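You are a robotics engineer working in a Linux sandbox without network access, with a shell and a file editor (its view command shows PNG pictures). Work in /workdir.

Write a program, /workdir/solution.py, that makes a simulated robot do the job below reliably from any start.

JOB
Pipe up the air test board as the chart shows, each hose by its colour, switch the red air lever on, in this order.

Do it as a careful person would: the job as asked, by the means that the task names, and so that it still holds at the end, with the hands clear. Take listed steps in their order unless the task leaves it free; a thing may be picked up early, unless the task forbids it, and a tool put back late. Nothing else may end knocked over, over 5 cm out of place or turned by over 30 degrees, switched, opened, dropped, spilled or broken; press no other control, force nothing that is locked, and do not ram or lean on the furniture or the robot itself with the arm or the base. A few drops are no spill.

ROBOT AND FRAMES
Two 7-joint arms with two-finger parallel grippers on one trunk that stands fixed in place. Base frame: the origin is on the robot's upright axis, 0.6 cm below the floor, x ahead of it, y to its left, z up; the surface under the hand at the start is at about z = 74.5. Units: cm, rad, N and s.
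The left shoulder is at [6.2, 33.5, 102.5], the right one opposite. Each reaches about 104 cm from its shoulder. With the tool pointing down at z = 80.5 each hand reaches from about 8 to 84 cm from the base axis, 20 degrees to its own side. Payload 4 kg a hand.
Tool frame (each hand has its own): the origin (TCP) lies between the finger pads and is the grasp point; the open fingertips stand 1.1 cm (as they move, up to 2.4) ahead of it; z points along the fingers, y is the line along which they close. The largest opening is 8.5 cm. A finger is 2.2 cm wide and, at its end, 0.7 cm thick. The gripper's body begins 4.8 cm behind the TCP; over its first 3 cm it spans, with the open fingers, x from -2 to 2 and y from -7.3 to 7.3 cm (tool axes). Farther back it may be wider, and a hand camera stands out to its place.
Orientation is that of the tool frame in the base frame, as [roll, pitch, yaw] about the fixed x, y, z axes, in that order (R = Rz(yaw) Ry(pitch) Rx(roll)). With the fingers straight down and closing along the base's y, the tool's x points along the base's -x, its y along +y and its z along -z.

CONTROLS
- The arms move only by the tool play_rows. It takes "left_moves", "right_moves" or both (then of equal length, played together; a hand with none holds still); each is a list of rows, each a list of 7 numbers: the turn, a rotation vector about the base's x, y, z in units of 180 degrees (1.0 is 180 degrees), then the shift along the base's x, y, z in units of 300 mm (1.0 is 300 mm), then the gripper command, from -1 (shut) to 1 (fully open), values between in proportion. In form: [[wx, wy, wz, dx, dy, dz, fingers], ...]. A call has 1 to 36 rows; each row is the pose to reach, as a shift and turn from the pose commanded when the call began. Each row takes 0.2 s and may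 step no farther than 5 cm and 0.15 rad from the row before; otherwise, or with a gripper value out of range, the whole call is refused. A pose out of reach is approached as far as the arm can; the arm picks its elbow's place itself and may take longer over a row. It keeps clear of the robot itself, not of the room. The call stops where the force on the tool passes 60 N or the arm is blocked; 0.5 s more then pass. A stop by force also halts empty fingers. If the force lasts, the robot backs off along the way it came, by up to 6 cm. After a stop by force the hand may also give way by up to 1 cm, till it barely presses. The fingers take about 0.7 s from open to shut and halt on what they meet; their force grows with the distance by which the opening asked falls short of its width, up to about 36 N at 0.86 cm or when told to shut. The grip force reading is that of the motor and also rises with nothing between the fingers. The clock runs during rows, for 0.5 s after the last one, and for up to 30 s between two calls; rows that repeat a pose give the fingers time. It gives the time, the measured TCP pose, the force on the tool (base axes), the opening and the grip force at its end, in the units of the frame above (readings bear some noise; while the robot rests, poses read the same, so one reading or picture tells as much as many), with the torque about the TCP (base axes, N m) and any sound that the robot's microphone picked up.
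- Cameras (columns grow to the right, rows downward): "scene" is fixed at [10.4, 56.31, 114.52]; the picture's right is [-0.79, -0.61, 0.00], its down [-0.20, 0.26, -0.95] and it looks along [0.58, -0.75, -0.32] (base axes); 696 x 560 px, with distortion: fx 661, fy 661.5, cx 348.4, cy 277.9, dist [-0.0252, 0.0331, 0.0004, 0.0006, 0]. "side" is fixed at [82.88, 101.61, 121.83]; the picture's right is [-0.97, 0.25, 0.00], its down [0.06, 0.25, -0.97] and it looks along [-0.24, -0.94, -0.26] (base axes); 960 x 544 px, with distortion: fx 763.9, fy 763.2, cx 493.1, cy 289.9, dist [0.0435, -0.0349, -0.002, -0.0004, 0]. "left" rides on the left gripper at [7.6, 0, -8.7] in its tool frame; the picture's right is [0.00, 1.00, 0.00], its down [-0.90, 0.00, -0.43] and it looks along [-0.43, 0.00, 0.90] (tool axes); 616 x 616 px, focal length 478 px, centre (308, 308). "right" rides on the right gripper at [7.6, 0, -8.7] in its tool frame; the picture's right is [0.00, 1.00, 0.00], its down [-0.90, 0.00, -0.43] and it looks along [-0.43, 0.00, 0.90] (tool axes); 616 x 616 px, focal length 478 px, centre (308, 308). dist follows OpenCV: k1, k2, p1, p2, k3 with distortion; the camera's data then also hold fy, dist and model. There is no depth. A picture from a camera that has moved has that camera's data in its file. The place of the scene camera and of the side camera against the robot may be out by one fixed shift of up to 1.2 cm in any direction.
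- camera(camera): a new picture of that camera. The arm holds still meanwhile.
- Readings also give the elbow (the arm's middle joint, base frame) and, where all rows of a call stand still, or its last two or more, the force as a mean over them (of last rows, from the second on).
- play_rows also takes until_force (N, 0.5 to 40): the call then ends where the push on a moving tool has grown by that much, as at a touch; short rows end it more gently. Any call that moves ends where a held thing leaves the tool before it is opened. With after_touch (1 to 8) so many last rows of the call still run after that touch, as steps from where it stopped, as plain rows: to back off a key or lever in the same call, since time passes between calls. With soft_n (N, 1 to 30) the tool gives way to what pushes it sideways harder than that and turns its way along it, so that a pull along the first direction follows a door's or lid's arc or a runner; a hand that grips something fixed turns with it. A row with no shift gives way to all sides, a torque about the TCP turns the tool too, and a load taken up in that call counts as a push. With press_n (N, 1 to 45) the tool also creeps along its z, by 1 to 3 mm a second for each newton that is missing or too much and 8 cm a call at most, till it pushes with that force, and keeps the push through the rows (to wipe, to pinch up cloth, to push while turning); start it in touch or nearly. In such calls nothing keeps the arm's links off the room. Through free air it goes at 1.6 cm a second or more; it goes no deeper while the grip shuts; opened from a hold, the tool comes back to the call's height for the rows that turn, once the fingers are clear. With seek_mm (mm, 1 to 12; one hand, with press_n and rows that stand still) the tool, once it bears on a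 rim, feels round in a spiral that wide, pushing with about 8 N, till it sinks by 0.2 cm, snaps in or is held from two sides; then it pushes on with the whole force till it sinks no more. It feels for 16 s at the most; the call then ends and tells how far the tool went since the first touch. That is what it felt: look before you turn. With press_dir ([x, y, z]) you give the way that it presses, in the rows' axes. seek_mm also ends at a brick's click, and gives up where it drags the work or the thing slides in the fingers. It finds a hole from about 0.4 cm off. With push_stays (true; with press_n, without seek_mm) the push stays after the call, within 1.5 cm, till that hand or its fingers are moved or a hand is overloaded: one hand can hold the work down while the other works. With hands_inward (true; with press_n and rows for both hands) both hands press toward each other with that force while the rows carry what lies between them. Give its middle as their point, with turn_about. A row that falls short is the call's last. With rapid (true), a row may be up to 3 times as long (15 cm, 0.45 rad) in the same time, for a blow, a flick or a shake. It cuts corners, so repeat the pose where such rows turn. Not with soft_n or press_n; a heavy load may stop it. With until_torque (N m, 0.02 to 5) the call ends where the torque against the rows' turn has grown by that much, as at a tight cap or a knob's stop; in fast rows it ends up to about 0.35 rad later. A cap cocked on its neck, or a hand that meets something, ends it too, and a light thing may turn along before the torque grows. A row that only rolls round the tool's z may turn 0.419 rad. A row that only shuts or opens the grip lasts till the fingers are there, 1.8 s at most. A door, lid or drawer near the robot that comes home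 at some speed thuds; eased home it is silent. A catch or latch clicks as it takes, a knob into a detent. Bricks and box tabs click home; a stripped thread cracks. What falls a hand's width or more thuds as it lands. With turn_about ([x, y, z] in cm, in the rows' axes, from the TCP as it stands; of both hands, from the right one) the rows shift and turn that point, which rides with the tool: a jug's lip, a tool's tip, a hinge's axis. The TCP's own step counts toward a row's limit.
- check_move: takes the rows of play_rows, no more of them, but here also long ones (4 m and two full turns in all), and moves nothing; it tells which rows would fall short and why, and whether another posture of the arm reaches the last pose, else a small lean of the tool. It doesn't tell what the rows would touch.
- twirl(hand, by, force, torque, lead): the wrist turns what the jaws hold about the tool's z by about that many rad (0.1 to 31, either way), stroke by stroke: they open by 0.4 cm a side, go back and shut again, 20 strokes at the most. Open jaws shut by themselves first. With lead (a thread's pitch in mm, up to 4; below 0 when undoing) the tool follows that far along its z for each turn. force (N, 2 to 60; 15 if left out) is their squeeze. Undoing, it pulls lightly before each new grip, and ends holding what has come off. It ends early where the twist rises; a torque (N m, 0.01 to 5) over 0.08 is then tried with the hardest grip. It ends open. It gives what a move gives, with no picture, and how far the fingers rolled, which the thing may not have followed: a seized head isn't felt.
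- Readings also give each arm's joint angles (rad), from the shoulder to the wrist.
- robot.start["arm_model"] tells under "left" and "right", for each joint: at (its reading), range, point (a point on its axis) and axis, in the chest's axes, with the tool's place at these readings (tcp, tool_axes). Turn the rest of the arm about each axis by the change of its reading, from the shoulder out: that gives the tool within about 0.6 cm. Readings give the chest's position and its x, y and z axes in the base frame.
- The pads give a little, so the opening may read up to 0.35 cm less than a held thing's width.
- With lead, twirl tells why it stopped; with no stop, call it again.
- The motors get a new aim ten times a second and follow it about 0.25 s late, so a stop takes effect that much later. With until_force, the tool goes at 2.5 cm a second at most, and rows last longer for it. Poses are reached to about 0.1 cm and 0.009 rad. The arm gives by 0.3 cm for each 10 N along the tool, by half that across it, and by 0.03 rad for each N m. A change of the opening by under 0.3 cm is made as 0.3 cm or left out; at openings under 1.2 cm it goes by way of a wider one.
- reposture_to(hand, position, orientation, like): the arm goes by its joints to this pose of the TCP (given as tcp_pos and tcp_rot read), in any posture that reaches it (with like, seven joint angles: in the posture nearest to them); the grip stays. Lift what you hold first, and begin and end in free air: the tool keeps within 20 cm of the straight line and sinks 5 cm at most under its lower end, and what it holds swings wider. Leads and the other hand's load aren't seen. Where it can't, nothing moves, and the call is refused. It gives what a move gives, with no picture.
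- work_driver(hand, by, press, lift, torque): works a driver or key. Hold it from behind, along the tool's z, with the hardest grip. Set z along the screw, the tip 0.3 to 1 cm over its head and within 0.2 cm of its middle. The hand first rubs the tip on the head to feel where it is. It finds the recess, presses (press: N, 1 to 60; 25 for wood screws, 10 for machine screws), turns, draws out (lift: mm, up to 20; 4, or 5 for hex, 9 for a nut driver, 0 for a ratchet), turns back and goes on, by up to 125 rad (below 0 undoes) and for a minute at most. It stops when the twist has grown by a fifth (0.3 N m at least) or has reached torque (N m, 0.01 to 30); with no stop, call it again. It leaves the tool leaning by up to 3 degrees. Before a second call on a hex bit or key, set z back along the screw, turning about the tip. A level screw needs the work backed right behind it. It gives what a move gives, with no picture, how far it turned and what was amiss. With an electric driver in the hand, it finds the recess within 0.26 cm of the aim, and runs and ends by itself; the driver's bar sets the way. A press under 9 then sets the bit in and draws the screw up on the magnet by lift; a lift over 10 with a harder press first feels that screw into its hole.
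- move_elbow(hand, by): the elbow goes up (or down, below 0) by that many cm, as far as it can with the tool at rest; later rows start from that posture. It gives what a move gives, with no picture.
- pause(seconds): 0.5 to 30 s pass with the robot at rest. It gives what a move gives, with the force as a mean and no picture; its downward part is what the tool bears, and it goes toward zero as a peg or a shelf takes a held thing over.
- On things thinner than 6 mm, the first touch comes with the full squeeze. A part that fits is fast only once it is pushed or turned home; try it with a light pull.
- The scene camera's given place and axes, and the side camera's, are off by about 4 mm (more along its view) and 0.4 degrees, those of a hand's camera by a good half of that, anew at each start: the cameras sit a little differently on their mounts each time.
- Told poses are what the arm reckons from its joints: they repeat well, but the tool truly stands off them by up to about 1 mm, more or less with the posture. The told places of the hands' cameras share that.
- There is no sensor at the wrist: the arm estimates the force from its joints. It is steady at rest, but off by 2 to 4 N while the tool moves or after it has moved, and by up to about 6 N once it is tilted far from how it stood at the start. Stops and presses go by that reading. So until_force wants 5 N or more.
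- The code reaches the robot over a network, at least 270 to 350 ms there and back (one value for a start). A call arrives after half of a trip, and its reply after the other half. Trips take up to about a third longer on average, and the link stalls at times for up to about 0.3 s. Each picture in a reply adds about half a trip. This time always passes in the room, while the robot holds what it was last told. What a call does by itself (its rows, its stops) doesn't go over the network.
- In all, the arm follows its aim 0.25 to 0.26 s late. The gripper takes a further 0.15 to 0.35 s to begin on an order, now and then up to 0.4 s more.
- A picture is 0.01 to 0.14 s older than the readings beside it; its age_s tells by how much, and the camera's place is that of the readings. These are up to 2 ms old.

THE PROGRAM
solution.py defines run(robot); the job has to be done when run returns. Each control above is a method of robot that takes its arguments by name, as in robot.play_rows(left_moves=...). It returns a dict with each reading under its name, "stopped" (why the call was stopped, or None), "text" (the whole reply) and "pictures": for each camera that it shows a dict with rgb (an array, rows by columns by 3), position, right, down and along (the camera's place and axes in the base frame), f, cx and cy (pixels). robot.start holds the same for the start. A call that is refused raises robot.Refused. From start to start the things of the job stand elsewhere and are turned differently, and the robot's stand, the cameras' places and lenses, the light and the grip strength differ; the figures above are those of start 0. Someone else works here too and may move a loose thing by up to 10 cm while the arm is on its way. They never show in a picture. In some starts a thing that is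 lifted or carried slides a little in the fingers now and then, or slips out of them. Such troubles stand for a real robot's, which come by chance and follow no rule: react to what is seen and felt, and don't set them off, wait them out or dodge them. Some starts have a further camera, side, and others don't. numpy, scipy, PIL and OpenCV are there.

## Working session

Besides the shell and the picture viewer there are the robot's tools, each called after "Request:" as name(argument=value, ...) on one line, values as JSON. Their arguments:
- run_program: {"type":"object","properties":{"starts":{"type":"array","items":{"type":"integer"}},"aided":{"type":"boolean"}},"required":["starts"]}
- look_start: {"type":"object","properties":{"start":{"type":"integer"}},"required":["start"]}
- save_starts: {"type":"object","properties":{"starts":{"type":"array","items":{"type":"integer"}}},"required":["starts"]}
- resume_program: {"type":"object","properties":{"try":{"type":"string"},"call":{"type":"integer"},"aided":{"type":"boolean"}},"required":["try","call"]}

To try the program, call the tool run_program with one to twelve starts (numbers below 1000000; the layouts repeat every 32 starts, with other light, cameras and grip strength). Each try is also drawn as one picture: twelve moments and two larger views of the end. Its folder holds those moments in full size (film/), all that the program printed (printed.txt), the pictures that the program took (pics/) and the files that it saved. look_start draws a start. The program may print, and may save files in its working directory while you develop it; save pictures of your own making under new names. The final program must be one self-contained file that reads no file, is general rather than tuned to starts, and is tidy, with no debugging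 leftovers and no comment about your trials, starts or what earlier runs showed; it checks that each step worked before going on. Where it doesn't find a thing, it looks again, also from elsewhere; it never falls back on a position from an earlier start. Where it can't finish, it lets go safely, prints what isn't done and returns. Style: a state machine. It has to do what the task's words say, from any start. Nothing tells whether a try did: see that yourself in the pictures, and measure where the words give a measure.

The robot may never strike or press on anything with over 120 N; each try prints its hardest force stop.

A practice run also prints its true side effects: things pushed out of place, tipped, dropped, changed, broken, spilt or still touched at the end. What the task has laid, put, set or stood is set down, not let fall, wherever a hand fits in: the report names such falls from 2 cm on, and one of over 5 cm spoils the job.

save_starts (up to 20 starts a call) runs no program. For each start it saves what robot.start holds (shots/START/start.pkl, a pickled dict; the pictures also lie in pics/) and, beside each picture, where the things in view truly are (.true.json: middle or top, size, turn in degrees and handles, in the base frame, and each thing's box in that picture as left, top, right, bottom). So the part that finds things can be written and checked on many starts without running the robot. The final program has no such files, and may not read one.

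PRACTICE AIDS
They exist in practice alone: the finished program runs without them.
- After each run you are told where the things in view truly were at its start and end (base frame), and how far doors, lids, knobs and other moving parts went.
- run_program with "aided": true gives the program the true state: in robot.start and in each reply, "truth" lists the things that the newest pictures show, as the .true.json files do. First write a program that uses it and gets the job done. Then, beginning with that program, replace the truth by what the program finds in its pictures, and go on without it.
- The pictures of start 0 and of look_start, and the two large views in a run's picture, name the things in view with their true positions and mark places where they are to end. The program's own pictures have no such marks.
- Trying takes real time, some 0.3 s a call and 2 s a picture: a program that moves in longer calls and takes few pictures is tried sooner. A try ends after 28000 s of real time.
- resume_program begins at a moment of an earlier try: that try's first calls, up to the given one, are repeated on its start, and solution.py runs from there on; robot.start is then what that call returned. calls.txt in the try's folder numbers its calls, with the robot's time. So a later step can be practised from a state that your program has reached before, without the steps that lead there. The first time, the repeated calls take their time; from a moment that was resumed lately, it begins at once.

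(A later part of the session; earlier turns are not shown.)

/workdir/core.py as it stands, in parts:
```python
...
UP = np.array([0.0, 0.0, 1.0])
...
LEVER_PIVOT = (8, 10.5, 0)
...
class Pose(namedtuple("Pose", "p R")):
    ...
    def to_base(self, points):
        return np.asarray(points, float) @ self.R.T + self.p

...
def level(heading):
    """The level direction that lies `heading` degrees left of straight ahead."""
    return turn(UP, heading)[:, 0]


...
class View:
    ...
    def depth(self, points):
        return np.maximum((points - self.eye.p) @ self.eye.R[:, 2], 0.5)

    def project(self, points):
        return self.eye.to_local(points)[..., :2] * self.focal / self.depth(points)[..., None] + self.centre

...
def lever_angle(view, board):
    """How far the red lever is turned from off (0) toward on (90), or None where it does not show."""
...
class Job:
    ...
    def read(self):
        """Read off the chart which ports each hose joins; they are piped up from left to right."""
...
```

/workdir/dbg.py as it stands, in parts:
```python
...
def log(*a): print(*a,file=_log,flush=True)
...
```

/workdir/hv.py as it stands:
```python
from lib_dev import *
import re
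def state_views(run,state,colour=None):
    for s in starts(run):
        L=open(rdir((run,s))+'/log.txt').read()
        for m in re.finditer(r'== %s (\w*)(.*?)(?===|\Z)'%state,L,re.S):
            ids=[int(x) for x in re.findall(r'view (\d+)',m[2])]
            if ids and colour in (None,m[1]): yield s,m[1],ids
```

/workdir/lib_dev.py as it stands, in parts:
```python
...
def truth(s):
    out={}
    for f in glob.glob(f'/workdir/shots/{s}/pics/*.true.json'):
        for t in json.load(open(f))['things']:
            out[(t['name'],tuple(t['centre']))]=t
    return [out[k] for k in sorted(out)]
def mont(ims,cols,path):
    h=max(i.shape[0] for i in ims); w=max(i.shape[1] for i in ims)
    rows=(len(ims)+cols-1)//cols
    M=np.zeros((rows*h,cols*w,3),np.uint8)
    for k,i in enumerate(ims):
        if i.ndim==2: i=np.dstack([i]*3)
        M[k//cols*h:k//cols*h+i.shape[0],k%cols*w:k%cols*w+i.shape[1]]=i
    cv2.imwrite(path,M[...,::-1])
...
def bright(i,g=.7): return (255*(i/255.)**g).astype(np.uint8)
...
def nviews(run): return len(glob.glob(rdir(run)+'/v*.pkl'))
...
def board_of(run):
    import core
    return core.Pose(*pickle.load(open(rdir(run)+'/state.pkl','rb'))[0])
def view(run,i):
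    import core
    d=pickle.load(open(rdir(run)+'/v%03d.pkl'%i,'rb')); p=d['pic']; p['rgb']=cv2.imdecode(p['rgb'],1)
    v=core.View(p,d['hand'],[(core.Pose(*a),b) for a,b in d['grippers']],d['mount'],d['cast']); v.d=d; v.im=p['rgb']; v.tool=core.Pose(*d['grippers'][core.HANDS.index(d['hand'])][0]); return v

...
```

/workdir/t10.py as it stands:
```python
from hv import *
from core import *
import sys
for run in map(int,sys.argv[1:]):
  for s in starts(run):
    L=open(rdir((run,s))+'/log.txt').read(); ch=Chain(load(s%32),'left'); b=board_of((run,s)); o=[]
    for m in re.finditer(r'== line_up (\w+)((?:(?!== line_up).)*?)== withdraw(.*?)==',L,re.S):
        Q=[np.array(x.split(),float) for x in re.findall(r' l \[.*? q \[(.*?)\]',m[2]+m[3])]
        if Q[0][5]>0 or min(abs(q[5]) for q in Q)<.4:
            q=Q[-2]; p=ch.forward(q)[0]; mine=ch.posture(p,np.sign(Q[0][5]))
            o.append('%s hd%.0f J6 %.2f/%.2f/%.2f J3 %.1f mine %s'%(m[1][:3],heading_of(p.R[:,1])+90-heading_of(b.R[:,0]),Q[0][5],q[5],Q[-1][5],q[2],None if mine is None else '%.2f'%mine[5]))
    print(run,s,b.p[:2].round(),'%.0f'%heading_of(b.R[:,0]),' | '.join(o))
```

Request:
run_program(starts=[1,12,13,15,16,17,18,19,20,21], aided=true)

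```text
start 1: the program ran to its end; ended at 849 s after 385 calls; force stops 0; side effects: ab red hose a is still touched; ab red hose b is still touched; ab red hose is still touched; picture: runs/017_start1/film.png
truly, at the start (base frame, cm): yellow hose middle [61.9, 8.0, 75.1]; yellow hose plug middle [53.2, 11.5, 75.3], turned -94.0 degrees; yellow hose plug middle [52.7, 5.9, 75.3], turned -94.0 degrees; blue hose middle [52.6, 13.8, 75.1]; blue hose plug middle [45.5, 16.7, 75.3], turned -117.0 degrees; blue hose plug middle [43.0, 11.7, 75.3], turned -116.0 degrees; green hose middle [69.8, 33.9, 75.1]; green hose plug middle [60.5, 32.7, 75.3], turned -65.0 degrees; green hose plug middle [62.9, 27.6, 75.3], turned -66.0 degrees; red hose middle [47.3, -29.0, 76.0]; red hose plug middle [40.6, -23.6, 75.3], turned -73.0 degrees; red hose plug middle [42.3, -28.9, 75.3], turned -72.0 degrees; black hose middle [69.4, -46.5, 75.1]; black hose plug middle [61.2, -42.0, 75.3], turned -102.0 degrees; black hose plug middle [60.0, -47.5, 75.3], turned -102.0 degrees; red air lever middle [61.2, -2.9, 80.7], turned to 0.0 degrees (shut 0.0, open 90.0)
truly, at the end (base frame, cm): yellow hose middle [55.8, -10.5, 88.8]; yellow hose plug middle [59.4, -6.5, 80.1], turned -159.0 degrees; yellow hose plug middle [51.3, -13.3, 80.0], turned -120.0 degrees; blue hose middle [60.5, -6.9, 87.7]; blue hose plug middle [67.4, -8.9, 80.0], turned -173.0 degrees; blue hose plug middle [51.4, -4.5, 80.0], turned -153.0 degrees; green hose middle [54.8, -14.7, 88.5]; green hose plug middle [59.2, -20.1, 80.0], turned 128.0 degrees; green hose plug middle [51.4, -8.9, 80.0], turned 138.0 degrees; red hose middle [39.9, -28.1, 96.0]; red hose plug middle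 [37.1, -25.1, 92.7], turned -8.0 degrees; red hose plug middle [45.2, -28.1, 92.4], turned -136.0 degrees; black hose middle [69.4, -46.5, 75.1]; black hose plug middle [61.2, -42.0, 75.3], turned -102.0 degrees; black hose plug middle [60.0, -47.5, 75.3], turned -102.0 degrees; red air lever middle [61.2, -2.9, 80.7], turned to 0.0 degrees (shut 0.0, open 90.0)
truly, parts that move: red air lever turns from 0 (shut) to 90 (open) degrees: 0 at the start, 0 to 0 on the way, 0 at the end
#358 red carry: the left hand fell short of its aim
#363 red carry: the left hand fell short of its aim
#368 red carry: the left hand fell short of its aim
#373 red carry: the left hand fell short of its aim
#378 red carry: the left hand fell short of its aim
#383 red the left hand fell short of its aim STOP
piped 3 air False

start 12: the program ran to its end; ended at 1190 s after 518 calls; force stops 0; side effects: none; picture: runs/017_start12/film.png
truly, at the start (base frame, cm): yellow hose middle [53.9, 8.1, 74.1]; yellow hose plug middle [47.6, 10.3, 74.2], turned -120.0 degrees; yellow hose plug middle [44.8, 5.5, 74.2], turned -119.0 degrees; blue hose middle [54.5, 25.5, 75.0]; blue hose plug middle [45.3, 25.2, 74.3], turned -70.0 degrees; blue hose plug middle [47.1, 19.9, 74.4], turned -75.0 degrees; green hose middle [61.7, 27.4, 74.0]; green hose plug middle [54.0, 32.7, 74.2], turned -108.0 degrees; green hose plug middle [52.3, 27.4, 74.2], turned -108.0 degrees; red hose middle [71.3, -33.4, 74.0]; red hose plug middle [64.0, -28.9, 74.2], turned -105.0 degrees; red hose plug middle [62.5, -34.3, 74.2], turned -105.0 degrees; black hose middle [56.4, -42.1, 74.0]; black hose plug middle [47.5, -39.0, 74.2], turned -92.0 degrees; black hose plug middle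 [47.3, -44.6, 74.2], turned -92.0 degrees; red air lever middle [64.5, 1.3, 79.6], turned to 0.0 degrees (shut 0.0, open 90.0)
truly, at the end (base frame, cm): yellow hose middle [60.6, -4.5, 86.4]; yellow hose plug middle [62.6, -2.4, 78.9], turned -140.0 degrees; yellow hose plug middle [54.4, -8.9, 79.0], turned -84.0 degrees; blue hose middle [63.0, -1.5, 87.0]; blue hose plug middle [70.5, -4.9, 78.9], turned 171.0 degrees; blue hose plug middle [54.6, -0.1, 78.9], turned 180.0 degrees; green hose middle [58.1, -10.3, 87.5]; green hose plug middle [62.1, -16.0, 78.9], turned 126.0 degrees; green hose plug middle [54.5, -4.5, 78.9], turned 136.0 degrees; red hose middle [61.9, -15.6, 86.7]; red hose plug middle [54.2, -13.3, 78.9], turned -15.0 degrees; red hose plug middle [70.0, -18.9, 78.9], turned -3.0 degrees; black hose middle [58.1, -18.7, 87.9]; black hose plug middle [54.1, -17.7, 78.9], turned 8.0 degrees; black hose plug middle [62.0, -20.3, 78.9], turned 0.0 degrees; red air lever middle [62.7, 3.1, 79.6], turned to 90.0 degrees (shut 0.0, open 90.0)
truly, parts that move: red air lever turns from 0 (shut) to 90 (open) degrees: 0 at the start, 0 to 90 on the way, 90 at the end
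All hoses are piped up and the air is on.
piped 5 air True

start 13: the program ran to its end; ended at 1316 s after 612 calls; force stops 0; side effects: none; picture: runs/017_start13/film.png
truly, at the start (base frame, cm): yellow hose middle [58.4, 9.3, 74.1]; yellow hose plug middle [49.2, 11.4, 74.4], turned -86.0 degrees; yellow hose plug middle [49.6, 5.8, 74.4], turned -86.0 degrees; blue hose middle [59.5, 18.8, 74.1]; blue hose plug middle [50.8, 22.3, 74.4], turned -95.0 degrees; blue hose plug middle [50.3, 16.7, 74.4], turned -95.0 degrees; green hose middle [79.2, 30.0, 74.1]; green hose plug middle [70.0, 31.8, 74.4], turned -84.0 degrees; green hose plug middle [70.6, 26.3, 74.4], turned -84.0 degrees; red hose middle [67.3, -33.1, 74.1]; red hose plug middle [58.0, -31.4, 74.4], turned -83.0 degrees; red hose plug middle [58.7, -37.0, 74.4], turned -83.0 degrees; black hose middle [52.2, -35.5, 74.1]; black hose plug middle [46.6, -27.4, 74.4], turned -112.0 degrees; black hose plug middle [44.5, -32.6, 74.4], turned -112.0 degrees; red air lever middle [66.8, -1.9, 79.8], turned to 0.0 degrees (shut 0.0, open 90.0)
truly, at the end (base frame, cm): yellow hose middle [61.0, -9.4, 87.9]; yellow hose plug middle [64.8, -5.5, 79.1], turned -163.0 degrees; yellow hose plug middle [56.4, -11.8, 79.1], turned -124.0 degrees; blue hose middle [64.6, -6.0, 87.3]; blue hose plug middle [72.6, -8.3, 79.1], turned -177.0 degrees; blue hose plug middle [56.9, -3.0, 79.1], turned -163.0 degrees; green hose middle [59.8, -13.3, 87.7]; green hose plug middle [63.9, -19.1, 79.1], turned 127.0 degrees; green hose plug middle [56.6, -7.4, 79.1], turned 135.0 degrees; red hose middle [63.9, -19.0, 87.3]; red hose plug middle [56.1, -16.2, 79.1], turned 5.0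 degrees; red hose plug middle [71.7, -22.3, 79.1], turned -4.0 degrees; black hose middle [61.8, -22.7, 87.5]; black hose plug middle [55.8, -20.5, 79.1], turned -3.0 degrees; black hose plug middle [63.6, -23.5, 79.1], turned -8.0 degrees; red air lever middle [65.1, 0.0, 79.8], turned to 90.0 degrees (shut 0.0, open 90.0)
truly, parts that move: red air lever turns from 0 (shut) to 90 (open) degrees: 0 at the start, 0 to 90 on the way, 90 at the end
#121 blue hold_out: the left hand has lost its hold
All hoses are piped up and the air is on.
piped 5 air True

start 15: the program ran to its end; ended at 1174 s after 534 calls; force stops 0; side effects: none; picture: runs/017_start15/film.png
truly, at the start (base frame, cm): yellow hose middle [50.8, 18.1, 75.7]; yellow hose plug middle [42.0, 15.2, 75.0], turned -55.0 degrees; yellow hose plug middle [45.2, 10.7, 75.0], turned -55.0 degrees; blue hose middle [55.3, 25.4, 74.7]; blue hose plug middle [46.2, 27.9, 75.0], turned -88.0 degrees; blue hose plug middle [46.4, 22.3, 75.0], turned -88.0 degrees; green hose middle [55.6, 48.0, 74.7]; green hose plug middle [46.4, 45.9, 75.0], turned -60.0 degrees; green hose plug middle [49.3, 41.0, 75.0], turned -60.0 degrees; red hose middle [54.1, -17.8, 74.7]; red hose plug middle [47.3, -11.3, 75.0], turned -118.0 degrees; red hose plug middle [44.7, -16.2, 75.0], turned -118.0 degrees; black hose middle [60.2, -27.6, 74.7]; black hose plug middle [53.0, -21.5, 75.0], turned -113.0 degrees; black hose plug middle [50.8, -26.7, 75.0], turned -113.0 degrees; red air lever middle [65.2, 14.3, 80.4], turned to 0.0 degrees (shut 0.0, open 90.0)
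truly, at the end (base frame, cm): yellow hose middle [60.2, 6.8, 88.5]; yellow hose plug middle [63.6, 10.5, 79.7], turned -153.0 degrees; yellow hose plug middle [56.1, 3.3, 79.7], turned -115.0 degrees; blue hose middle [63.5, 10.0, 87.9]; blue hose plug middle [71.7, 8.7, 79.7], turned -177.0 degrees; blue hose plug middle [55.5, 12.1, 79.7], turned -147.0 degrees; green hose middle [59.4, 2.1, 88.2]; green hose plug middle [64.4, -3.1, 79.7], turned 131.0 degrees; green hose plug middle [55.8, 7.7, 79.7], turned 151.0 degrees; red hose middle [64.4, -2.8, 87.8]; red hose plug middle [56.3, -1.1, 79.7], turned -3.0 degrees; red hose plug middle [72.6, -5.3, 79.7], turned 7.0 degrees; black hose middle [60.7, -6.3, 88.6]; black hose plug middle [56.5, -5.5, 79.7], turned -6.0 degrees; black hose plug middle [64.7, -7.4, 79.7], turned -38.0 degrees; red air lever middle [63.3, 16.0, 80.4], turned to 90.0 degrees (shut 0.0, open 90.0)
truly, parts that move: red air lever turns from 0 (shut) to 90 (open) degrees: 0 at the start, 0 to 90 on the way, 90 at the end
All hoses are piped up and the air is on.
piped 5 air True

start 16: the program ran to its end; ended at 1271 s after 554 calls; force stops 0; side effects: none; picture: runs/017_start16/film.png
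truly, at the start (base frame, cm): yellow hose middle [51.1, 21.5, 74.8]; yellow hose plug middle [44.0, 21.1, 75.0], turned -96.0 degrees; yellow hose plug middle [43.4, 15.5, 75.0], turned -95.0 degrees; blue hose middle [73.7, 32.5, 74.7]; blue hose plug middle [66.9, 39.1, 75.0], turned -117.0 degrees; blue hose plug middle [64.4, 34.1, 75.0], turned -117.0 degrees; green hose middle [58.7, 41.8, 74.7]; green hose plug middle [53.1, 49.4, 75.0], turned -127.0 degrees; green hose plug middle [49.8, 44.9, 75.0], turned -127.0 degrees; red hose middle [55.5, -14.6, 74.7]; red hose plug middle [46.0, -13.4, 75.0], turned -76.0 degrees; red hose plug middle [47.3, -18.8, 75.0], turned -76.0 degrees; black hose middle [71.4, -22.4, 74.7]; black hose plug middle [62.6, -25.8, 75.0], turned -52.0 degrees; black hose plug middle [66.1, -30.2, 75.0], turned -52.0 degrees; red air lever middle [65.3, 15.3, 80.4], turned to 0.0 degrees (shut 0.0, open 90.0)
truly, at the end (base frame, cm): yellow hose middle [62.3, 8.8, 87.0]; yellow hose plug middle [63.5, 11.6, 79.7], turned -145.0 degrees; yellow hose plug middle [55.6, 4.7, 79.7], turned -83.0 degrees; blue hose middle [64.0, 10.7, 87.8]; blue hose plug middle [71.6, 9.4, 79.7], turned -179.0 degrees; blue hose plug middle [55.5, 13.5, 79.7], turned -138.0 degrees; green hose middle [59.2, 3.3, 88.2]; green hose plug middle [63.7, -2.0, 79.7], turned 124.0 degrees; green hose plug middle [55.6, 9.1, 79.7], turned 155.0 degrees; red hose middle [63.9, -1.9, 87.8]; red hose plug middle [55.7, 0.3, 79.7], turned -7.0 degrees; red hose plug middle [71.7, -4.6, 79.7], turned 3.0 degrees; black hose middle [60.0, -4.8, 88.6]; black hose plug middle [55.7, -4.1, 79.7], turned -39.0 degrees; black hose plug middle [63.7, -6.4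, 79.7], turned 4.0 degrees; red air lever middle [63.5, 17.1, 80.4], turned to 90.0 degrees (shut 0.0, open 90.0)
truly, parts that move: red air lever turns from 0 (shut) to 90 (open) degrees: 0 at the start, 0 to 90 on the way, 90 at the end
#358 red carry: the right hand has lost its hold
All hoses are piped up and the air is on.
piped 5 air True

start 17: the program ran to its end; ended at 1270 s after 568 calls; force stops 0; side effects: none; picture: runs/017_start17/film.png
truly, at the start (base frame, cm): yellow hose middle [48.7, 14.9, 74.2]; yellow hose plug middle [40.0, 13.0, 74.2], turned -68.0 degrees; yellow hose plug middle [42.1, 7.8, 74.2], turned -67.0 degrees; blue hose middle [59.2, 24.2, 73.9]; blue hose plug middle [50.0, 26.3, 74.2], turned -85.0 degrees; blue hose plug middle [50.5, 20.7, 74.2], turned -85.0 degrees; green hose middle [66.4, 34.5, 73.9]; green hose plug middle [58.5, 39.5, 74.2], turned -106.0 degrees; green hose plug middle [57.0, 34.1, 74.2], turned -106.0 degrees; red hose middle [51.7, -31.5, 73.9]; red hose plug middle [45.4, -24.6, 74.2], turned -122.0 degrees; red hose plug middle [42.4, -29.3, 74.2], turned -122.0 degrees; black hose middle [57.5, -42.2, 73.9]; black hose plug middle [50.8, -35.6, 74.2], turned -117.0 degrees; black hose plug middle [48.2, -40.6, 74.2], turned -118.0 degrees; red air lever middle [62.8, 6.6, 79.6], turned to 0.0 degrees (shut 0.0, open 90.0)
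truly, at the end (base frame, cm): yellow hose middle [57.7, -0.2, 87.6]; yellow hose plug middle [60.9, 2.9, 78.9], turned -154.0 degrees; yellow hose plug middle [52.9, -3.8, 78.9], turned -110.0 degrees; blue hose middle [60.9, 2.5, 87.1]; blue hose plug middle [68.9, 0.5, 78.9], turned -174.0 degrees; blue hose plug middle [53.0, 5.0, 78.9], turned -150.0 degrees; green hose middle [56.5, -5.2, 87.4]; green hose plug middle [60.8, -10.7, 78.9], turned 131.0 degrees; green hose plug middle [52.9, 0.6, 78.9], turned 145.0 degrees; red hose middle [60.7, -10.4, 87.0]; red hose plug middle [52.8, -8.2, 78.9], turned -8.0 degrees; red hose plug middle [68.7, -13.5, 78.9], turned 3.0 degrees; black hose middle [56.8, -13.6, 87.8]; black hose plug middle [52.8, -12.6, 78.9], turned 5.0 degrees; black hose plug middle [60.7, -15.1, 78.9], turned 5.0 degrees; red air lever middle [61.0, 8.4, 79.6], turned to 90.0 degrees (shut 0.0, open 90.0)
truly, parts that move: red air lever turns from 0 (shut) to 90 (open) degrees: 0 at the start, 0 to 90 on the way, 90 at the end
#266 green carry: a move was stopped (stopped in row 7 (left hand): the held thing left the tool; the commanded pose is now the measured one)
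All hoses are piped up and the air is on.
piped 5 air True

start 18: the program ran to its end; ended at 1258 s after 571 calls; force stops 0; side effects: none; picture: runs/017_start18/film.png
truly, at the start (base frame, cm): yellow hose middle [60.6, 9.6, 74.9]; yellow hose plug middle [52.5, 11.4, 75.2], turned -100.0 degrees; yellow hose plug middle [51.5, 5.9, 75.2], turned -99.0 degrees; blue hose middle [61.8, 21.7, 74.9]; blue hose plug middle [52.4, 21.8, 75.2], turned -73.0 degrees; blue hose plug middle [54.0, 16.4, 75.2], turned -74.0 degrees; green hose middle [83.0, 33.1, 74.9]; green hose plug middle [74.3, 36.5, 75.2], turned -95.0 degrees; green hose plug middle [73.9, 31.0, 75.2], turned -95.0 degrees; red hose middle [60.8, -32.3, 74.9]; red hose plug middle [52.7, -27.4, 75.2], turned -104.0 degrees; red hose plug middle [51.4, -32.9, 75.2], turned -104.0 degrees; black hose middle [63.6, -51.3, 74.9]; black hose plug middle [58.0, -43.8, 75.2], turned -126.0 degrees; black hose plug middle [54.7, -48.4, 75.2], turned -126.0 degrees; red air lever middle [70.6, -0.4, 80.5], turned to 0.0 degrees (shut 0.0, open 90.0)
truly, at the end (base frame, cm): yellow hose middle [65.2, -6.3, 88.2]; yellow hose plug middle [68.2, -3.8, 79.9], turned -162.0 degrees; yellow hose plug middle [59.1, -8.9, 79.9], turned -110.0 degrees; blue hose middle [68.0, -4.2, 88.0]; blue hose plug middle [75.6, -7.5, 79.9], turned 171.0 degrees; blue hose plug middle [60.7, -0.3, 79.9], turned -178.0 degrees; green hose middle [62.4, -11.0, 88.4]; green hose plug middle [65.7, -17.1, 79.9], turned 95.0 degrees; green hose plug middle [59.9, -4.6, 79.9], turned 116.0 degrees; red hose middle [65.7, -17.0, 88.0]; red hose plug middle [58.3, -13.3, 79.9], turned -21.0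 degrees; red hose plug middle [73.0, -21.2, 79.9], turned -10.0 degrees; black hose middle [61.3, -19.2, 88.8]; black hose plug middle [57.5, -17.6, 79.9], turned -20.0 degrees; black hose plug middle [64.9, -21.4, 79.9], turned -11.0 degrees; red air lever middle [69.2, 1.6, 80.5], turned to 89.6 degrees (shut 0.0, open 90.0)
truly, parts that move: red air lever turns from 0 (shut) to 90 (open) degrees: 0 at the start, 0 to 89.6 on the way, 89.6 at the end
#519  switch_on: the lever is not on
All hoses are piped up and the air is on.
piped 5 air True

start 19: the program ran to its end; ended at 873 s after 386 calls; force stops 0; side effects: ab red hose a is still touched; ab red hose b is still touched; ab red hose is still touched; picture: runs/017_start19/film.png
truly, at the start (base frame, cm): yellow hose middle [48.0, 12.5, 74.5]; yellow hose plug middle [42.7, 12.8, 74.0], turned -110.0 degrees; yellow hose plug middle [40.8, 7.5, 74.0], turned -110.0 degrees; blue hose middle [56.3, 30.6, 73.8]; blue hose plug middle [47.1, 28.7, 74.0], turned -61.0 degrees; blue hose plug middle [49.9, 23.8, 74.0], turned -61.0 degrees; green hose middle [55.5, 46.6, 73.8]; green hose plug middle [46.8, 43.1, 74.0], turned -51.0 degrees; green hose plug middle [50.3, 38.8, 74.0], turned -51.0 degrees; red hose middle [53.8, -17.7, 74.7]; red hose plug middle [44.2, -16.7, 74.0], turned -70.0 degrees; red hose plug middle [46.1, -22.0, 74.0], turned -70.0 degrees; black hose middle [54.3, -37.7, 73.8]; black hose plug middle [47.6, -31.1, 74.0], turned -117.0 degrees; black hose plug middle [45.0, -36.1, 74.0], turned -117.0 degrees; red air lever middle [62.3, 7.8, 79.4], turned to 0.0 degrees (shut 0.0, open 90.0)
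truly, at the end (base frame, cm): yellow hose middle [59.7, 0.8, 85.6]; yellow hose plug middle [60.5, 4.1, 78.7], turned -119.0 degrees; yellow hose plug middle [52.7, -2.9, 78.7], turned -179.0 degrees; blue hose middle [60.8, 3.6, 86.9]; blue hose plug middle [68.6, 1.9, 78.7], turned -176.0 degrees; blue hose plug middle [52.6, 5.9, 78.7], turned -147.0 degrees; green hose middle [56.4, -4.2, 87.3]; green hose plug middle [60.8, -9.5, 78.7], turned 136.0 degrees; green hose plug middle [52.6, 1.5, 78.7], turned 151.0 degrees; red hose middle [39.3, -18.9, 100.9]; red hose plug middle [33.7, -16.8, 93.4], turned -6.0 degrees; red hose plug middle [42.2, -20.4, 91.4], turned -19.0 degrees; black hose middle [54.3, -37.7, 73.8]; black hose plug middle [47.6, -31.1, 74.0], turned -117.0 degrees; black hose plug middle [45.0, -36.1, 74.0], turned -117.0 degrees; red air lever middle [62.3, 7.8, 79.4], turned to 0.0 degrees (shut 0.0, open 90.0)
truly, parts that move: red air lever turns from 0 (shut) to 90 (open) degrees: 0 at the start, 0 to 0 on the way, 0 at the end
#356 red plug_in: the right hand fell short of its aim
#362 red plug_in: the right hand fell short of its aim
#368 red plug_in: the right hand fell short of its aim
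#374 red plug_in: the right hand fell short of its aim
#380 red plug_in: the right hand fell short of its aim
#384 red the right hand has lost its hold STOP
piped 3 air False

start 20: the program ran to its end; ended at 850 s after 387 calls; force stops 0; side effects: ab red hose a is still touched; ab red hose b is still touched; picture: runs/017_start20/film.png
truly, at the start (base frame, cm): yellow hose middle [73.4, 7.3, 73.8]; yellow hose plug middle [65.6, 10.5, 74.1], turned -86.0 degrees; yellow hose plug middle [66.0, 4.9, 74.1], turned -87.0 degrees; blue hose middle [54.1, 9.3, 73.8]; blue hose plug middle [47.4, 15.9, 74.1], turned -118.0 degrees; blue hose plug middle [44.8, 11.0, 74.1], turned -118.0 degrees; green hose middle [72.4, 33.0, 73.8]; green hose plug middle [63.0, 33.4, 74.1], turned -76.0 degrees; green hose plug middle [64.4, 28.0, 74.1], turned -76.0 degrees; red hose middle [54.5, -33.4, 73.8]; red hose plug middle [44.9, -31.2, 74.1], turned -68.0 degrees; red hose plug middle [47.0, -36.4, 74.1], turned -68.0 degrees; black hose middle [57.5, -47.8, 73.8]; black hose plug middle [48.5, -45.3, 74.1], turned -89.0 degrees; black hose plug middle [48.7, -50.9, 74.1], turned -89.0 degrees; red air lever middle [66.1, -5.8, 79.5], turned to 0.0 degrees (shut 0.0, open 90.0)
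truly, at the end (base frame, cm): yellow hose middle [59.7, -13.6, 86.6]; yellow hose plug middle [64.2, -9.4, 78.8], turned -165.0 degrees; yellow hose plug middle [55.9, -15.8, 78.8], turned -125.0 degrees; blue hose middle [64.0, -9.9, 87.0]; blue hose plug middle [72.0, -12.1, 78.8], turned 177.0 degrees; blue hose plug middle [56.3, -7.0, 78.8], turned -171.0 degrees; green hose middle [59.5, -17.4, 87.3]; green hose plug middle [63.5, -23.0, 78.8], turned 125.0 degrees; green hose plug middle [56.1, -11.4, 78.8], turned 135.0 degrees; red hose middle [48.2, -29.7, 98.3]; red hose plug middle [41.6, -27.8, 91.2], turned 8.0 degrees; red hose plug middle [49.0, -30.3, 89.7], turned -3.0 degrees; black hose middle [57.5, -47.8, 73.8]; black hose plug middle [48.5, -45.3, 74.1], turned -89.0 degrees; black hose plug middle [48.7, -50.9, 74.1], turned -89.0 degrees; red air lever middle [66.1, -5.8, 79.5], turned to 0.0 degrees (shut 0.0, open 90.0)
truly, parts that move: red air lever turns from 0 (shut) to 90 (open) degrees: 0 at the start, 0 to 0 on the way, 0 at the end
#360 red carry: the left hand fell short of its aim
#365 red carry: the left hand fell short of its aim
#370 red carry: the left hand fell short of its aim
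#375 red carry: the left hand fell short of its aim
#380 red carry: the left hand fell short of its aim
#385 red the left hand fell short of its aim STOP
piped 3 air False

start 21: the program ran to its end; ended at 1221 s after 556 calls; force stops 0; side effects: none; picture: runs/017_start21/film.png
truly, at the start (base frame, cm): yellow hose middle [54.7, 7.2, 75.0]; yellow hose plug middle [45.9, 7.5, 75.3], turned -84.0 degrees; yellow hose plug middle [46.5, 1.9, 75.3], turned -84.0 degrees; blue hose middle [52.5, 16.3, 75.0]; blue hose plug middle [43.9, 19.9, 75.3], turned -95.0 degrees; blue hose plug middle [43.4, 14.3, 75.3], turned -95.0 degrees; green hose middle [55.9, 26.5, 75.0]; green hose plug middle [49.8, 33.6, 75.3], turned -122.0 degrees; green hose plug middle [46.8, 28.8, 75.3], turned -122.0 degrees; red hose middle [51.8, -30.1, 75.0]; red hose plug middle [41.9, -29.8, 75.3], turned -58.0 degrees; red hose plug middle [44.9, -34.5, 75.3], turned -58.0 degrees; black hose middle [68.6, -52.0, 75.0]; black hose plug middle [60.9, -46.5, 75.3], turned -109.0 degrees; black hose plug middle [59.1, -51.8, 75.3], turned -109.0 degrees; red air lever middle [65.8, -1.3, 80.7], turned to 0.0 degrees (shut 0.0, open 90.0)
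truly, at the end (base frame, cm): yellow hose middle [61.4, -8.3, 88.6]; yellow hose plug middle [64.1, -5.0, 80.0], turned -152.0 degrees; yellow hose plug middle [56.3, -12.0, 80.0], turned -107.0 degrees; blue hose middle [64.0, -5.5, 88.2]; blue hose plug middle [72.2, -7.1, 80.0], turned 176.0 degrees; blue hose plug middle [56.1, -3.2, 80.0], turned -170.0 degrees; green hose middle [60.1, -13.2, 88.6]; green hose plug middle [64.4, -18.6, 80.0], turned 130.0 degrees; green hose plug middle [56.2, -7.6, 80.0], turned 140.0 degrees; red hose middle [65.2, -18.7, 87.9]; red hose plug middle [56.4, -16.4, 80.0], turned 13.0 degrees; red hose plug middle [72.5, -21.1, 80.0], turned 7.0 degrees; black hose middle [60.6, -21.6, 88.9]; black hose plug middle [56.5, -20.8, 80.0], turned 2.0 degrees; black hose plug middle [64.5, -23.0, 80.0], turned 3.0 degrees; red air lever middle [64.0, 0.5, 80.7], turned to 90.0 degrees (shut 0.0, open 90.0)
truly, parts that move: red air lever turns from 0 (shut) to 90 (open) degrees: 0 at the start, 0 to 90 on the way, 90 at the end
All hoses are piped up and the air is on.
piped 5 air True
```

```bash
cd /workdir; for a in "1 358" "20 360" "19 356"; do set -- $a; echo "-- $1"; grep -E "#($(($2-2))|$(($2-1))|$2) play" runs/017_start$1/log.txt | sed 's/out of reach, approached as far as the arm can//' | cut -c1-270; done; grep -B8 -m1 "^lever" runs/017_start18/log.txt | cut -c1-75 ; grep ^lever runs/017*/log.txt | cut -c10-45 | tr '\n' ' '; python3 t10.py 17 | cut -c1-200
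```

```text
-- 1
  #356 play t782 r [37.0, -3.33, 91.52] F [0.1, -3.5, -1.2] op 1.45 q [-0.14  0.75 -0.22  2.32  1.59 -1.06 -0.09] 
  #357 play t790 l [31.69, -16.53, 96.38] F [-0.1, 0.4, 0.7] op 1.48 q [ 1.23  0.64 -0.48  1.87  1.52  1.23 -2.36] 
  #357 play t790 r [41.29, -20.24, 96.27] F [0.3, -1.1, -1.6] op 1.45 q [-0.37  0.51 -0.01  2.05  2.18 -1.27 -0.57] 
  #358 play t792 l [36.15, -25.28, 94.31] F [-1.6, 1.2, 1.4] op 1.48 q [ 1.29  0.96 -0.43  1.22  1.37  1.47 -2.14] {'left hand ': 'row 6 (row 6: the arm would meet the other arm; short by 0.9 cm and 0.035 rad)'}
  #358 play t792 r [44.95, -29.11, 94.0] F [-0.1, -0.7, -1.2] op 1.45 q [-0.53  0.56  0.08  2.05  2.11 -1.26 -0.52] {'left hand ': 'row 6 (row 6: the arm would meet the other arm; short by 0.9 cm and 0.035 rad)'}
-- 20
  #358 play t786 r [41.91, -3.12, 90.43] F [-3.3, 2.8, 0.2] op 1.44 q [ 0.04  0.7  -0.08  1.98  1.93 -1.07 -0.87] 
  #359 play t789 l [35.44, -16.62, 94.91] F [1.3, -3.5, -2.2] op 1.47 q [ 1.7   0.63  0.33  1.89  1.36  0.74 -2.32] 
  #359 play t789 r [45.1, -20.23, 95.0] F [-3.0, 2.3, -2.9] op 1.44 q [-0.3   0.58  0.04  1.94  2.15 -1.3  -0.59] 
  #360 play t791 l [40.55, -27.63, 92.77] F [1.9, -2.0, -2.8] op 1.47 q [ 1.53  0.99  0.23  1.13  0.93  1.11 -1.93] {'left hand ': 'row 8 (row 8: the arm would meet the other arm; short by 1.7 cm and 0.0 rad)'}
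  #360 play t791 r [48.82, -31.11, 91.15] F [-1.3, 2.0, 0.0] op 1.44 q [-0.48  0.67  0.15  1.96  2.04 -1.27 -0.49] {'left hand ': 'row 8 (row 8: the arm would meet the other arm; short by 1.7 cm and 0.0 rad)'}
-- 19
  #354 play t790 l [32.66, -16.57, 95.16] F [0.4, 1.3, -1.2] op 1.5 q [ 1.72  0.61  0.27  1.9   1.33  0.8  -2.33] 
  #354 play t790 r [42.24, -20.19, 95.16] F [3.2, -1.4, -0.4] op 1.5 q [-0.33  0.54  0.02  2.04  2.16 -1.26 -0.55] 
  #355 play t795 l [51.83, -7.01, 85.89] F [1.5, 0.4, -1.0] op 1.5 q [ 1.1   0.77  0.11  2.04  2.17  0.72 -2.87] 
  #355 play t795 r [68.57, -13.01, 85.92] F [3.8, -2.8, 0.8] op 1.36 q [-0.09  0.98  0.01  1.41  1.89 -1.06 -0.88] 
  #356 play t797 l [51.75, -7.14, 82.5] F [0.3, 0.7, -1.5] op 1.5 q [ 1.02  0.86 -0.01  2.03  2.21  0.83 -2.9 ] 
  #356 play t797 r [68.73, -12.75, 83.65] F [2.6, -0.8, 15.6] op 1.33 q [-0.09  1.03  0.    1.39  1.88 -1.06 -0.84] 
  #512 play t1116 l [73.23, 1.43, 82.78] F [10.0, -31.5, 13.0] op 0.0 q [ 0
  #513 play t1117 l [72.96, 1.88, 82.77] F [13.7, -31.0, 15.5] op 0.0 q [ 0
  #514 play t1119 l [72.68, 2.37, 82.69] F [1.7, -1.9, 0.1] op 0.0 q [ 0.3 
  #515 play t1121 l [75.55, 1.84, 82.72] F [1.0, -1.3, -1.7] op 0.0 q [ 0.3
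  #516 play t1124 l [62.8, 7.17, 102.48] F [-0.2, -2.5, -0.2] op 0.0 q [ 0.
  #517 play t1127 l [62.81, 7.15, 102.49] F [0.3, -2.0, -0.5] op 8.47 q [ 0
  #518 repo t1132 l [63.07, 7.77, 104.03] F [-0.4, 0.1, -2.2] op 8.47 q [ 0
  #519 view 85 left
lever 65.26019795283072
start12/log.txt:lever 88.09640481912 start13/log.txt:lever 87.19582716216 start15/log.txt:lever 88.53699211674 start16/log.txt:lever 90.41725639713 start17/log.txt:lever 86.84099580152 start18/log.txt:lever 65.26019795283 start18/log.txt:lever 88.78592991412 start21/log.txt:lever 88.01575776164 17 1 [ 51. -13.] -1 
17 12 [54. -9.] -2 red hd-14 J6 0.74/0.74/0.74 J3 0.1 mine 0.32 | bla hd5 J6 0.77/0.69/1.06 J3 0.4 mine 0.68
17 13 [ 56. -12.] -4 red hd5 J6 0.73/0.59/0.96 J3 0.5 mine 0.43 | bla hd5 J6 0.76/0.69/1.04 J3 0.4 mine 0.71
17 15 [56.  3.] 3 red hd-16 J6 0.71/1.09/0.83 J3 -0.4 mine 0.58 | bla hd-16 J6 0.65/0.88/0.78 J3 -0.1 mine 0.43
17 16 [56.  5.] 1 red hd-15 J6 0.75/1.19/0.80 J3 -0.5 mine 0.70 | bla hd-14 J6 0.76/1.09/0.85 J3 -0.4 mine 0.55
17 17 [53. -4.] -1 red hd-15 J6 0.80/1.05/0.90 J3 -0.3 mine 0.47 | bla hd-14 J6 0.81/0.87/0.85 J3 -0.1 mine 0.31
17 18 [59. -9.] -11 blu hd-15 J6 -0.87/-0.84/-0.27 J3 0.0 mine -0.84 | gre hd-15 J6 -0.54/-0.77/-0.25 J3 0.2 mine -0.80 | red hd-15 J6 0.70/0.87/0.61 J3 -0.3 mine 0.55 | bla hd-15 J6 0.69/0.68/0.55 J3
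17 19 [53. -3.] 1 
17 20 [ 56. -16.] -3 
17 21 [ 56. -12.] 1 red hd5 J6 0.75/0.72/1.08 J3 0.4 mine 0.79 | bla hd-5 J6 0.74/0.57/0.92 J3 0.4 mine 0.44
```

```bash
cd /workdir && sed -n '/#353 play/,/#368 play/p' runs/017_start19/log.txt | grep -E "HELD right| r \[" | cut -c1-80; echo; python3 - <<'E'
# changes of the true in-hand position between take and the end of carry
import re,glob,numpy as np
for d in sorted(glob.glob('/workdir/runs/01[4567]_*')):
    L=open(d+'/log.txt').read()
    for m in re.finditer(r'== carry (\w+)(.*?)==',L,re.S):
        for h,v,t in re.findall(r'HELD (\w+) \[(.*?)\] tilt true (\S+)',m[2]):
            v=np.array(v.split(),float)
            if np.linalg.norm(v)>.55 or int(t)>8: print(d[-11:],m[1],h,v,t)
E
sed -n '/== switch_on/,/^lever/p' runs/017_start18/log.txt | grep play | awk '{print $5,$6,$7,$9,$10,$11}' | head -20 | tr '\n' '|'; echo;  sed -n '/== switch_on/,/^lever/p' runs/017_start12/log.txt | grep play | awk '{print $9,$10,$11}' | head -26 | tr '\n' '|'
```

```text
  #353 play t787 r [38.24, -3.21, 90.71] F [5.1, -3.1, 0.6] op 1.5 q [ 0.03  0.6
  #354 play t790 r [42.24, -20.19, 95.16] F [3.2, -1.4, -0.4] op 1.5 q [-0.33  0
     HELD right [-0.06  0.05  0.03] tilt true 1 est 0
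  #355 play t795 r [68.57, -13.01, 85.92] F [3.8, -2.8, 0.8] op 1.36 q [-0.09  0
     HELD right [-1.79  0.4   0.62] tilt true 16 est 0
  #356 play t797 r [68.73, -12.75, 83.65] F [2.6, -0.8, 15.6] op 1.33 q [-0.09  
     HELD right [-1.94  0.39  0.45] tilt true 18 est 1
  #359 play t803 r [68.54, -13.11, 102.21] F [4.9, -0.6, 0.0] op 1.33 q [-0.05  
  #360 play t806 r [42.27, -20.2, 95.18] F [4.4, -2.5, 0.6] op 1.33 q [-0.29  0.
     HELD right [-1.86  0.32  0.62] tilt true 16 est 0
  #361 play t811 r [68.49, -12.95, 85.9] F [3.0, -2.0, -0.2] op 1.33 q [-0.07  0
  #362 play t813 r [68.72, -12.77, 83.67] F [1.5, -0.2, 15.4] op 1.29 q [-0.08  
     HELD right [-2.    0.4   0.39] tilt true 19 est 1
  #365 play t819 r [68.58, -13.02, 102.22] F [5.1, -2.0, -1.6] op 1.29 q [-0.04 
  #366 play t823 r [42.28, -20.2, 95.19] F [5.0, -2.4, 1.1] op 1.29 q [-0.28  0.
     HELD right [-1.92  0.41  0.54] tilt true 18 est 0
  #367 play t828 r [68.58, -13.07, 85.88] F [3.9, -2.6, 1.0] op 1.29 q [-0.06  0

/015_start4 blue left [ 0.52 -1.38  6.63] 22
016_start14 red left [ 0.52  0.29 -0.21] 0
016_start14 black left [ 0.56  0.28 -0.08] 1
017_start16 red right [-2.34  0.05 -0.4 ] 19
017_start17 green left [-1.88  1.05  4.32] 10
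017_start19 red right [-1.79  0.4   0.62] 16
[62.85, 7.13, 102.43] [1.0, -3.3, -0.6]|[73.11, -2.85, 82.55] [0.4, -1.7, 0.5]|[73.28, -2.46, 82.41] [-0.2, -3.5, 0.5]|[73.28, -2.45, 82.41] [-1.3, -8.7, 0.1]|[73.28, -2.44, 82.42] [-2.5, -12.4, -1.0]|[73.29, -2.42, 82.45] [-2.4, -17.6, -0.1]|[73.29, -2.41, 82.45] [-4.1, -21.5, -0.3]|[73.29, -2.41, 82.45] [-5.1, -26.4, -0.4]|[73.36, -2.17, 82.46] [-5.9, -27.8, -1.1]|[73.48, -1.65, 82.49] [-4.9, -28.4, -1.3]|[73.74, -1.08, 82.72] [-6.8, -27.6, 0.6]|[73.73, -0.63, 82.75] [-4.5, -28.8, 1.7]|[73.74, -0.46, 82.75] [-0.5, -33.1, 3.1]|[73.71, -0.01, 82.78] [2.7, -34.4, 4.8]|[73.6, 0.39, 82.79] [4.6, -33.2, 7.9]|[73.46, 0.97, 82.78] [7.0, -32.6, 11.0]|[73.23, 1.43, 82.78] [10.0, -31.5, 13.0]|[72.96, 1.88, 82.77] [13.7, -31.0, 15.5]|[72.68, 2.37, 82.69] [1.7, -1.9, 0.1]|[75.55, 1.84, 82.72] [1.0, -1.3, -1.7]|
[-1.2, -3.8, 0.1]|[-2.1, -3.6, 0.0]|[-1.5, -6.1, 1.5]|[-2.2, -11.6, 2.3]|[-1.7, -16.7, 2.7]|[-0.5, -22.2, 1.4]|[0.9, -26.1, 1.7]|[-3.1, -27.4, 2.1]|[-3.9, -25.3, 4.2]|[-4.7, -27.4, 4.1]|[-4.3, -28.2, 5.2]|[-0.2, -31.6, 5.2]|[1.1, -31.8, 4.7]|[3.2, -32.0, 7.1]|[5.5, -31.6, 8.4]|[8.1, -24.3, 8.6]|[14.2, -20.0, 6.4]|[20.6, -14.5, 6.0]|[21.9, -9.4, 5.6]|[23.4, -4.1, 7.2]|[24.0, 3.5, 9.0]|[29.8, 7.2, 6.9]|[-0.3, -2.6, 0.6]|[-1.4, -0.5, -0.5]|[-2.5, -0.3, -1.6]|[-2.6, -0.2, -1.6]|
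```

```bash
cd /workdir && python3 - <<'E'
from lib_dev import *
from core import *
print([t for t in truth(3) if 'lever' in t['name']])
ims=[]
for r,s,i in ((17,18,85),(17,12,nviews((17,12))-1),(17,12,nviews((17,12))-4),(17,12,nviews((17,12))-3)):
    v=view((r,s),i); b=board_of((r,s)); c=v.project(b.to_base([9.5,12,1])); k=400/11*v.depth(b.to_base([9.5,12,1]))/v.focal
    im=cv2.warpAffine(bright(v.im),np.array([[k,0,200-k*c[0]],[0,k,200-k*c[1]]]),(400,400),flags=cv2.INTER_CUBIC)
    a=lever_angle(v,b) or 0
    for rr in (0,3,4,5):
      for z in (2.2,):
        p=(v.project(b.to_base(LEVER_PIVOT+rr*level(a)+z*UP))-c)*k+200; cv2.circle(im,tuple(p.astype(int)),3,(0,255,255),-1)
    ims.append(im)
mont(ims,4,'v/a.png')
E
for d in runs/016_* runs/017_start1[2-8] runs/017_start21; do sed -n '/== switch_on/,/^lever/p' $d/log.txt | grep play | sed 's/.* F \[//; s/\].*//' | tr -d , | awk '{printf "%.0f ", sqrt($1*$1+$2*$2+$3*$3)}' | cut -c1-110; done
```

```text
[{'name': 'red air lever', 'centre': [64.4, 9.1, 80.7], 'handles': [[66.3, 9.1, 80.8]], 'moves': 'turns', 'axis': [0.0, 0.0, 1.0], 'pivot': [62.7, 9.2, 79.2], 'now': 0.0, 'shut_open': [0.0, 90.0], 'box': [192, 368, 210, 424]}]
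3 1 2 8 13 16 20 19 18 19 20 20 20 20 20 20 22 21 22 28 32 33 34 3 2 2 1 
3 3 3 7 11 12 12 13 13 15 16 16 18 18 17 17 14 15 21 28 33 34 35 36 6 2 3 3 
1 1 3 10 10 12 13 12 13 14 14 13 14 14 14 13 14 14 20 26 30 30 30 31 30 1 2 2 2 
0 2 2 6 11 16 20 24 25 23 25 29 29 30 30 31 31 24 21 26 31 32 1 1 2 2 
2 2 1 5 11 16 20 24 26 26 27 29 33 34 35 33 34 31 33 32 30 32 32 33 3 2 3 3 
2 2 2 5 11 16 16 16 19 18 20 22 21 21 21 22 23 18 17 24 30 30 31 2 1 1 1 
2 2 2 5 9 8 9 9 10 12 12 13 13 12 12 12 12 14 20 26 30 30 31 31 32 31 4 2 3 2 
3 2 2 8 12 19 23 23 25 26 26 30 32 31 31 24 22 20 22 27 31 36 2 3 3 
4 4 6 12 17 22 26 28 26 28 29 32 32 33 33 27 25 26 24 25 26 31 3 2 3 3 
2 2 3 8 13 15 16 15 15 17 19 19 18 20 18 18 17 17 19 26 31 30 29 31 2 1 2 1 
1 2 1 5 9 9 10 10 10 11 12 11 11 11 11 12 12 12 17 23 29 29 28 28 28 28 2 2 2 2 
1 2 2 8 12 16 18 20 18 19 22 22 21 21 22 22 22 20 18 21 29 30 29 29 2 2 1 1 
3 2 2 8 12 15 15 14 15 16 20 18 18 19 19 18 14 15 19 25 28 30 31 32 3 2 4 3 
3 2 4 9 13 18 22 27 28 29 28 29 33 35 34 35 36 37 3 2 3 2 4 1 2 3 4 4 3 3 1 2 1 4 15 26 36 36 35 36 39 40 40 4
2 3 4 9 14 18 22 20 22 22 24 26 25 25 27 26 28 27 21 24 30 33 36 1 2 2 2 
```

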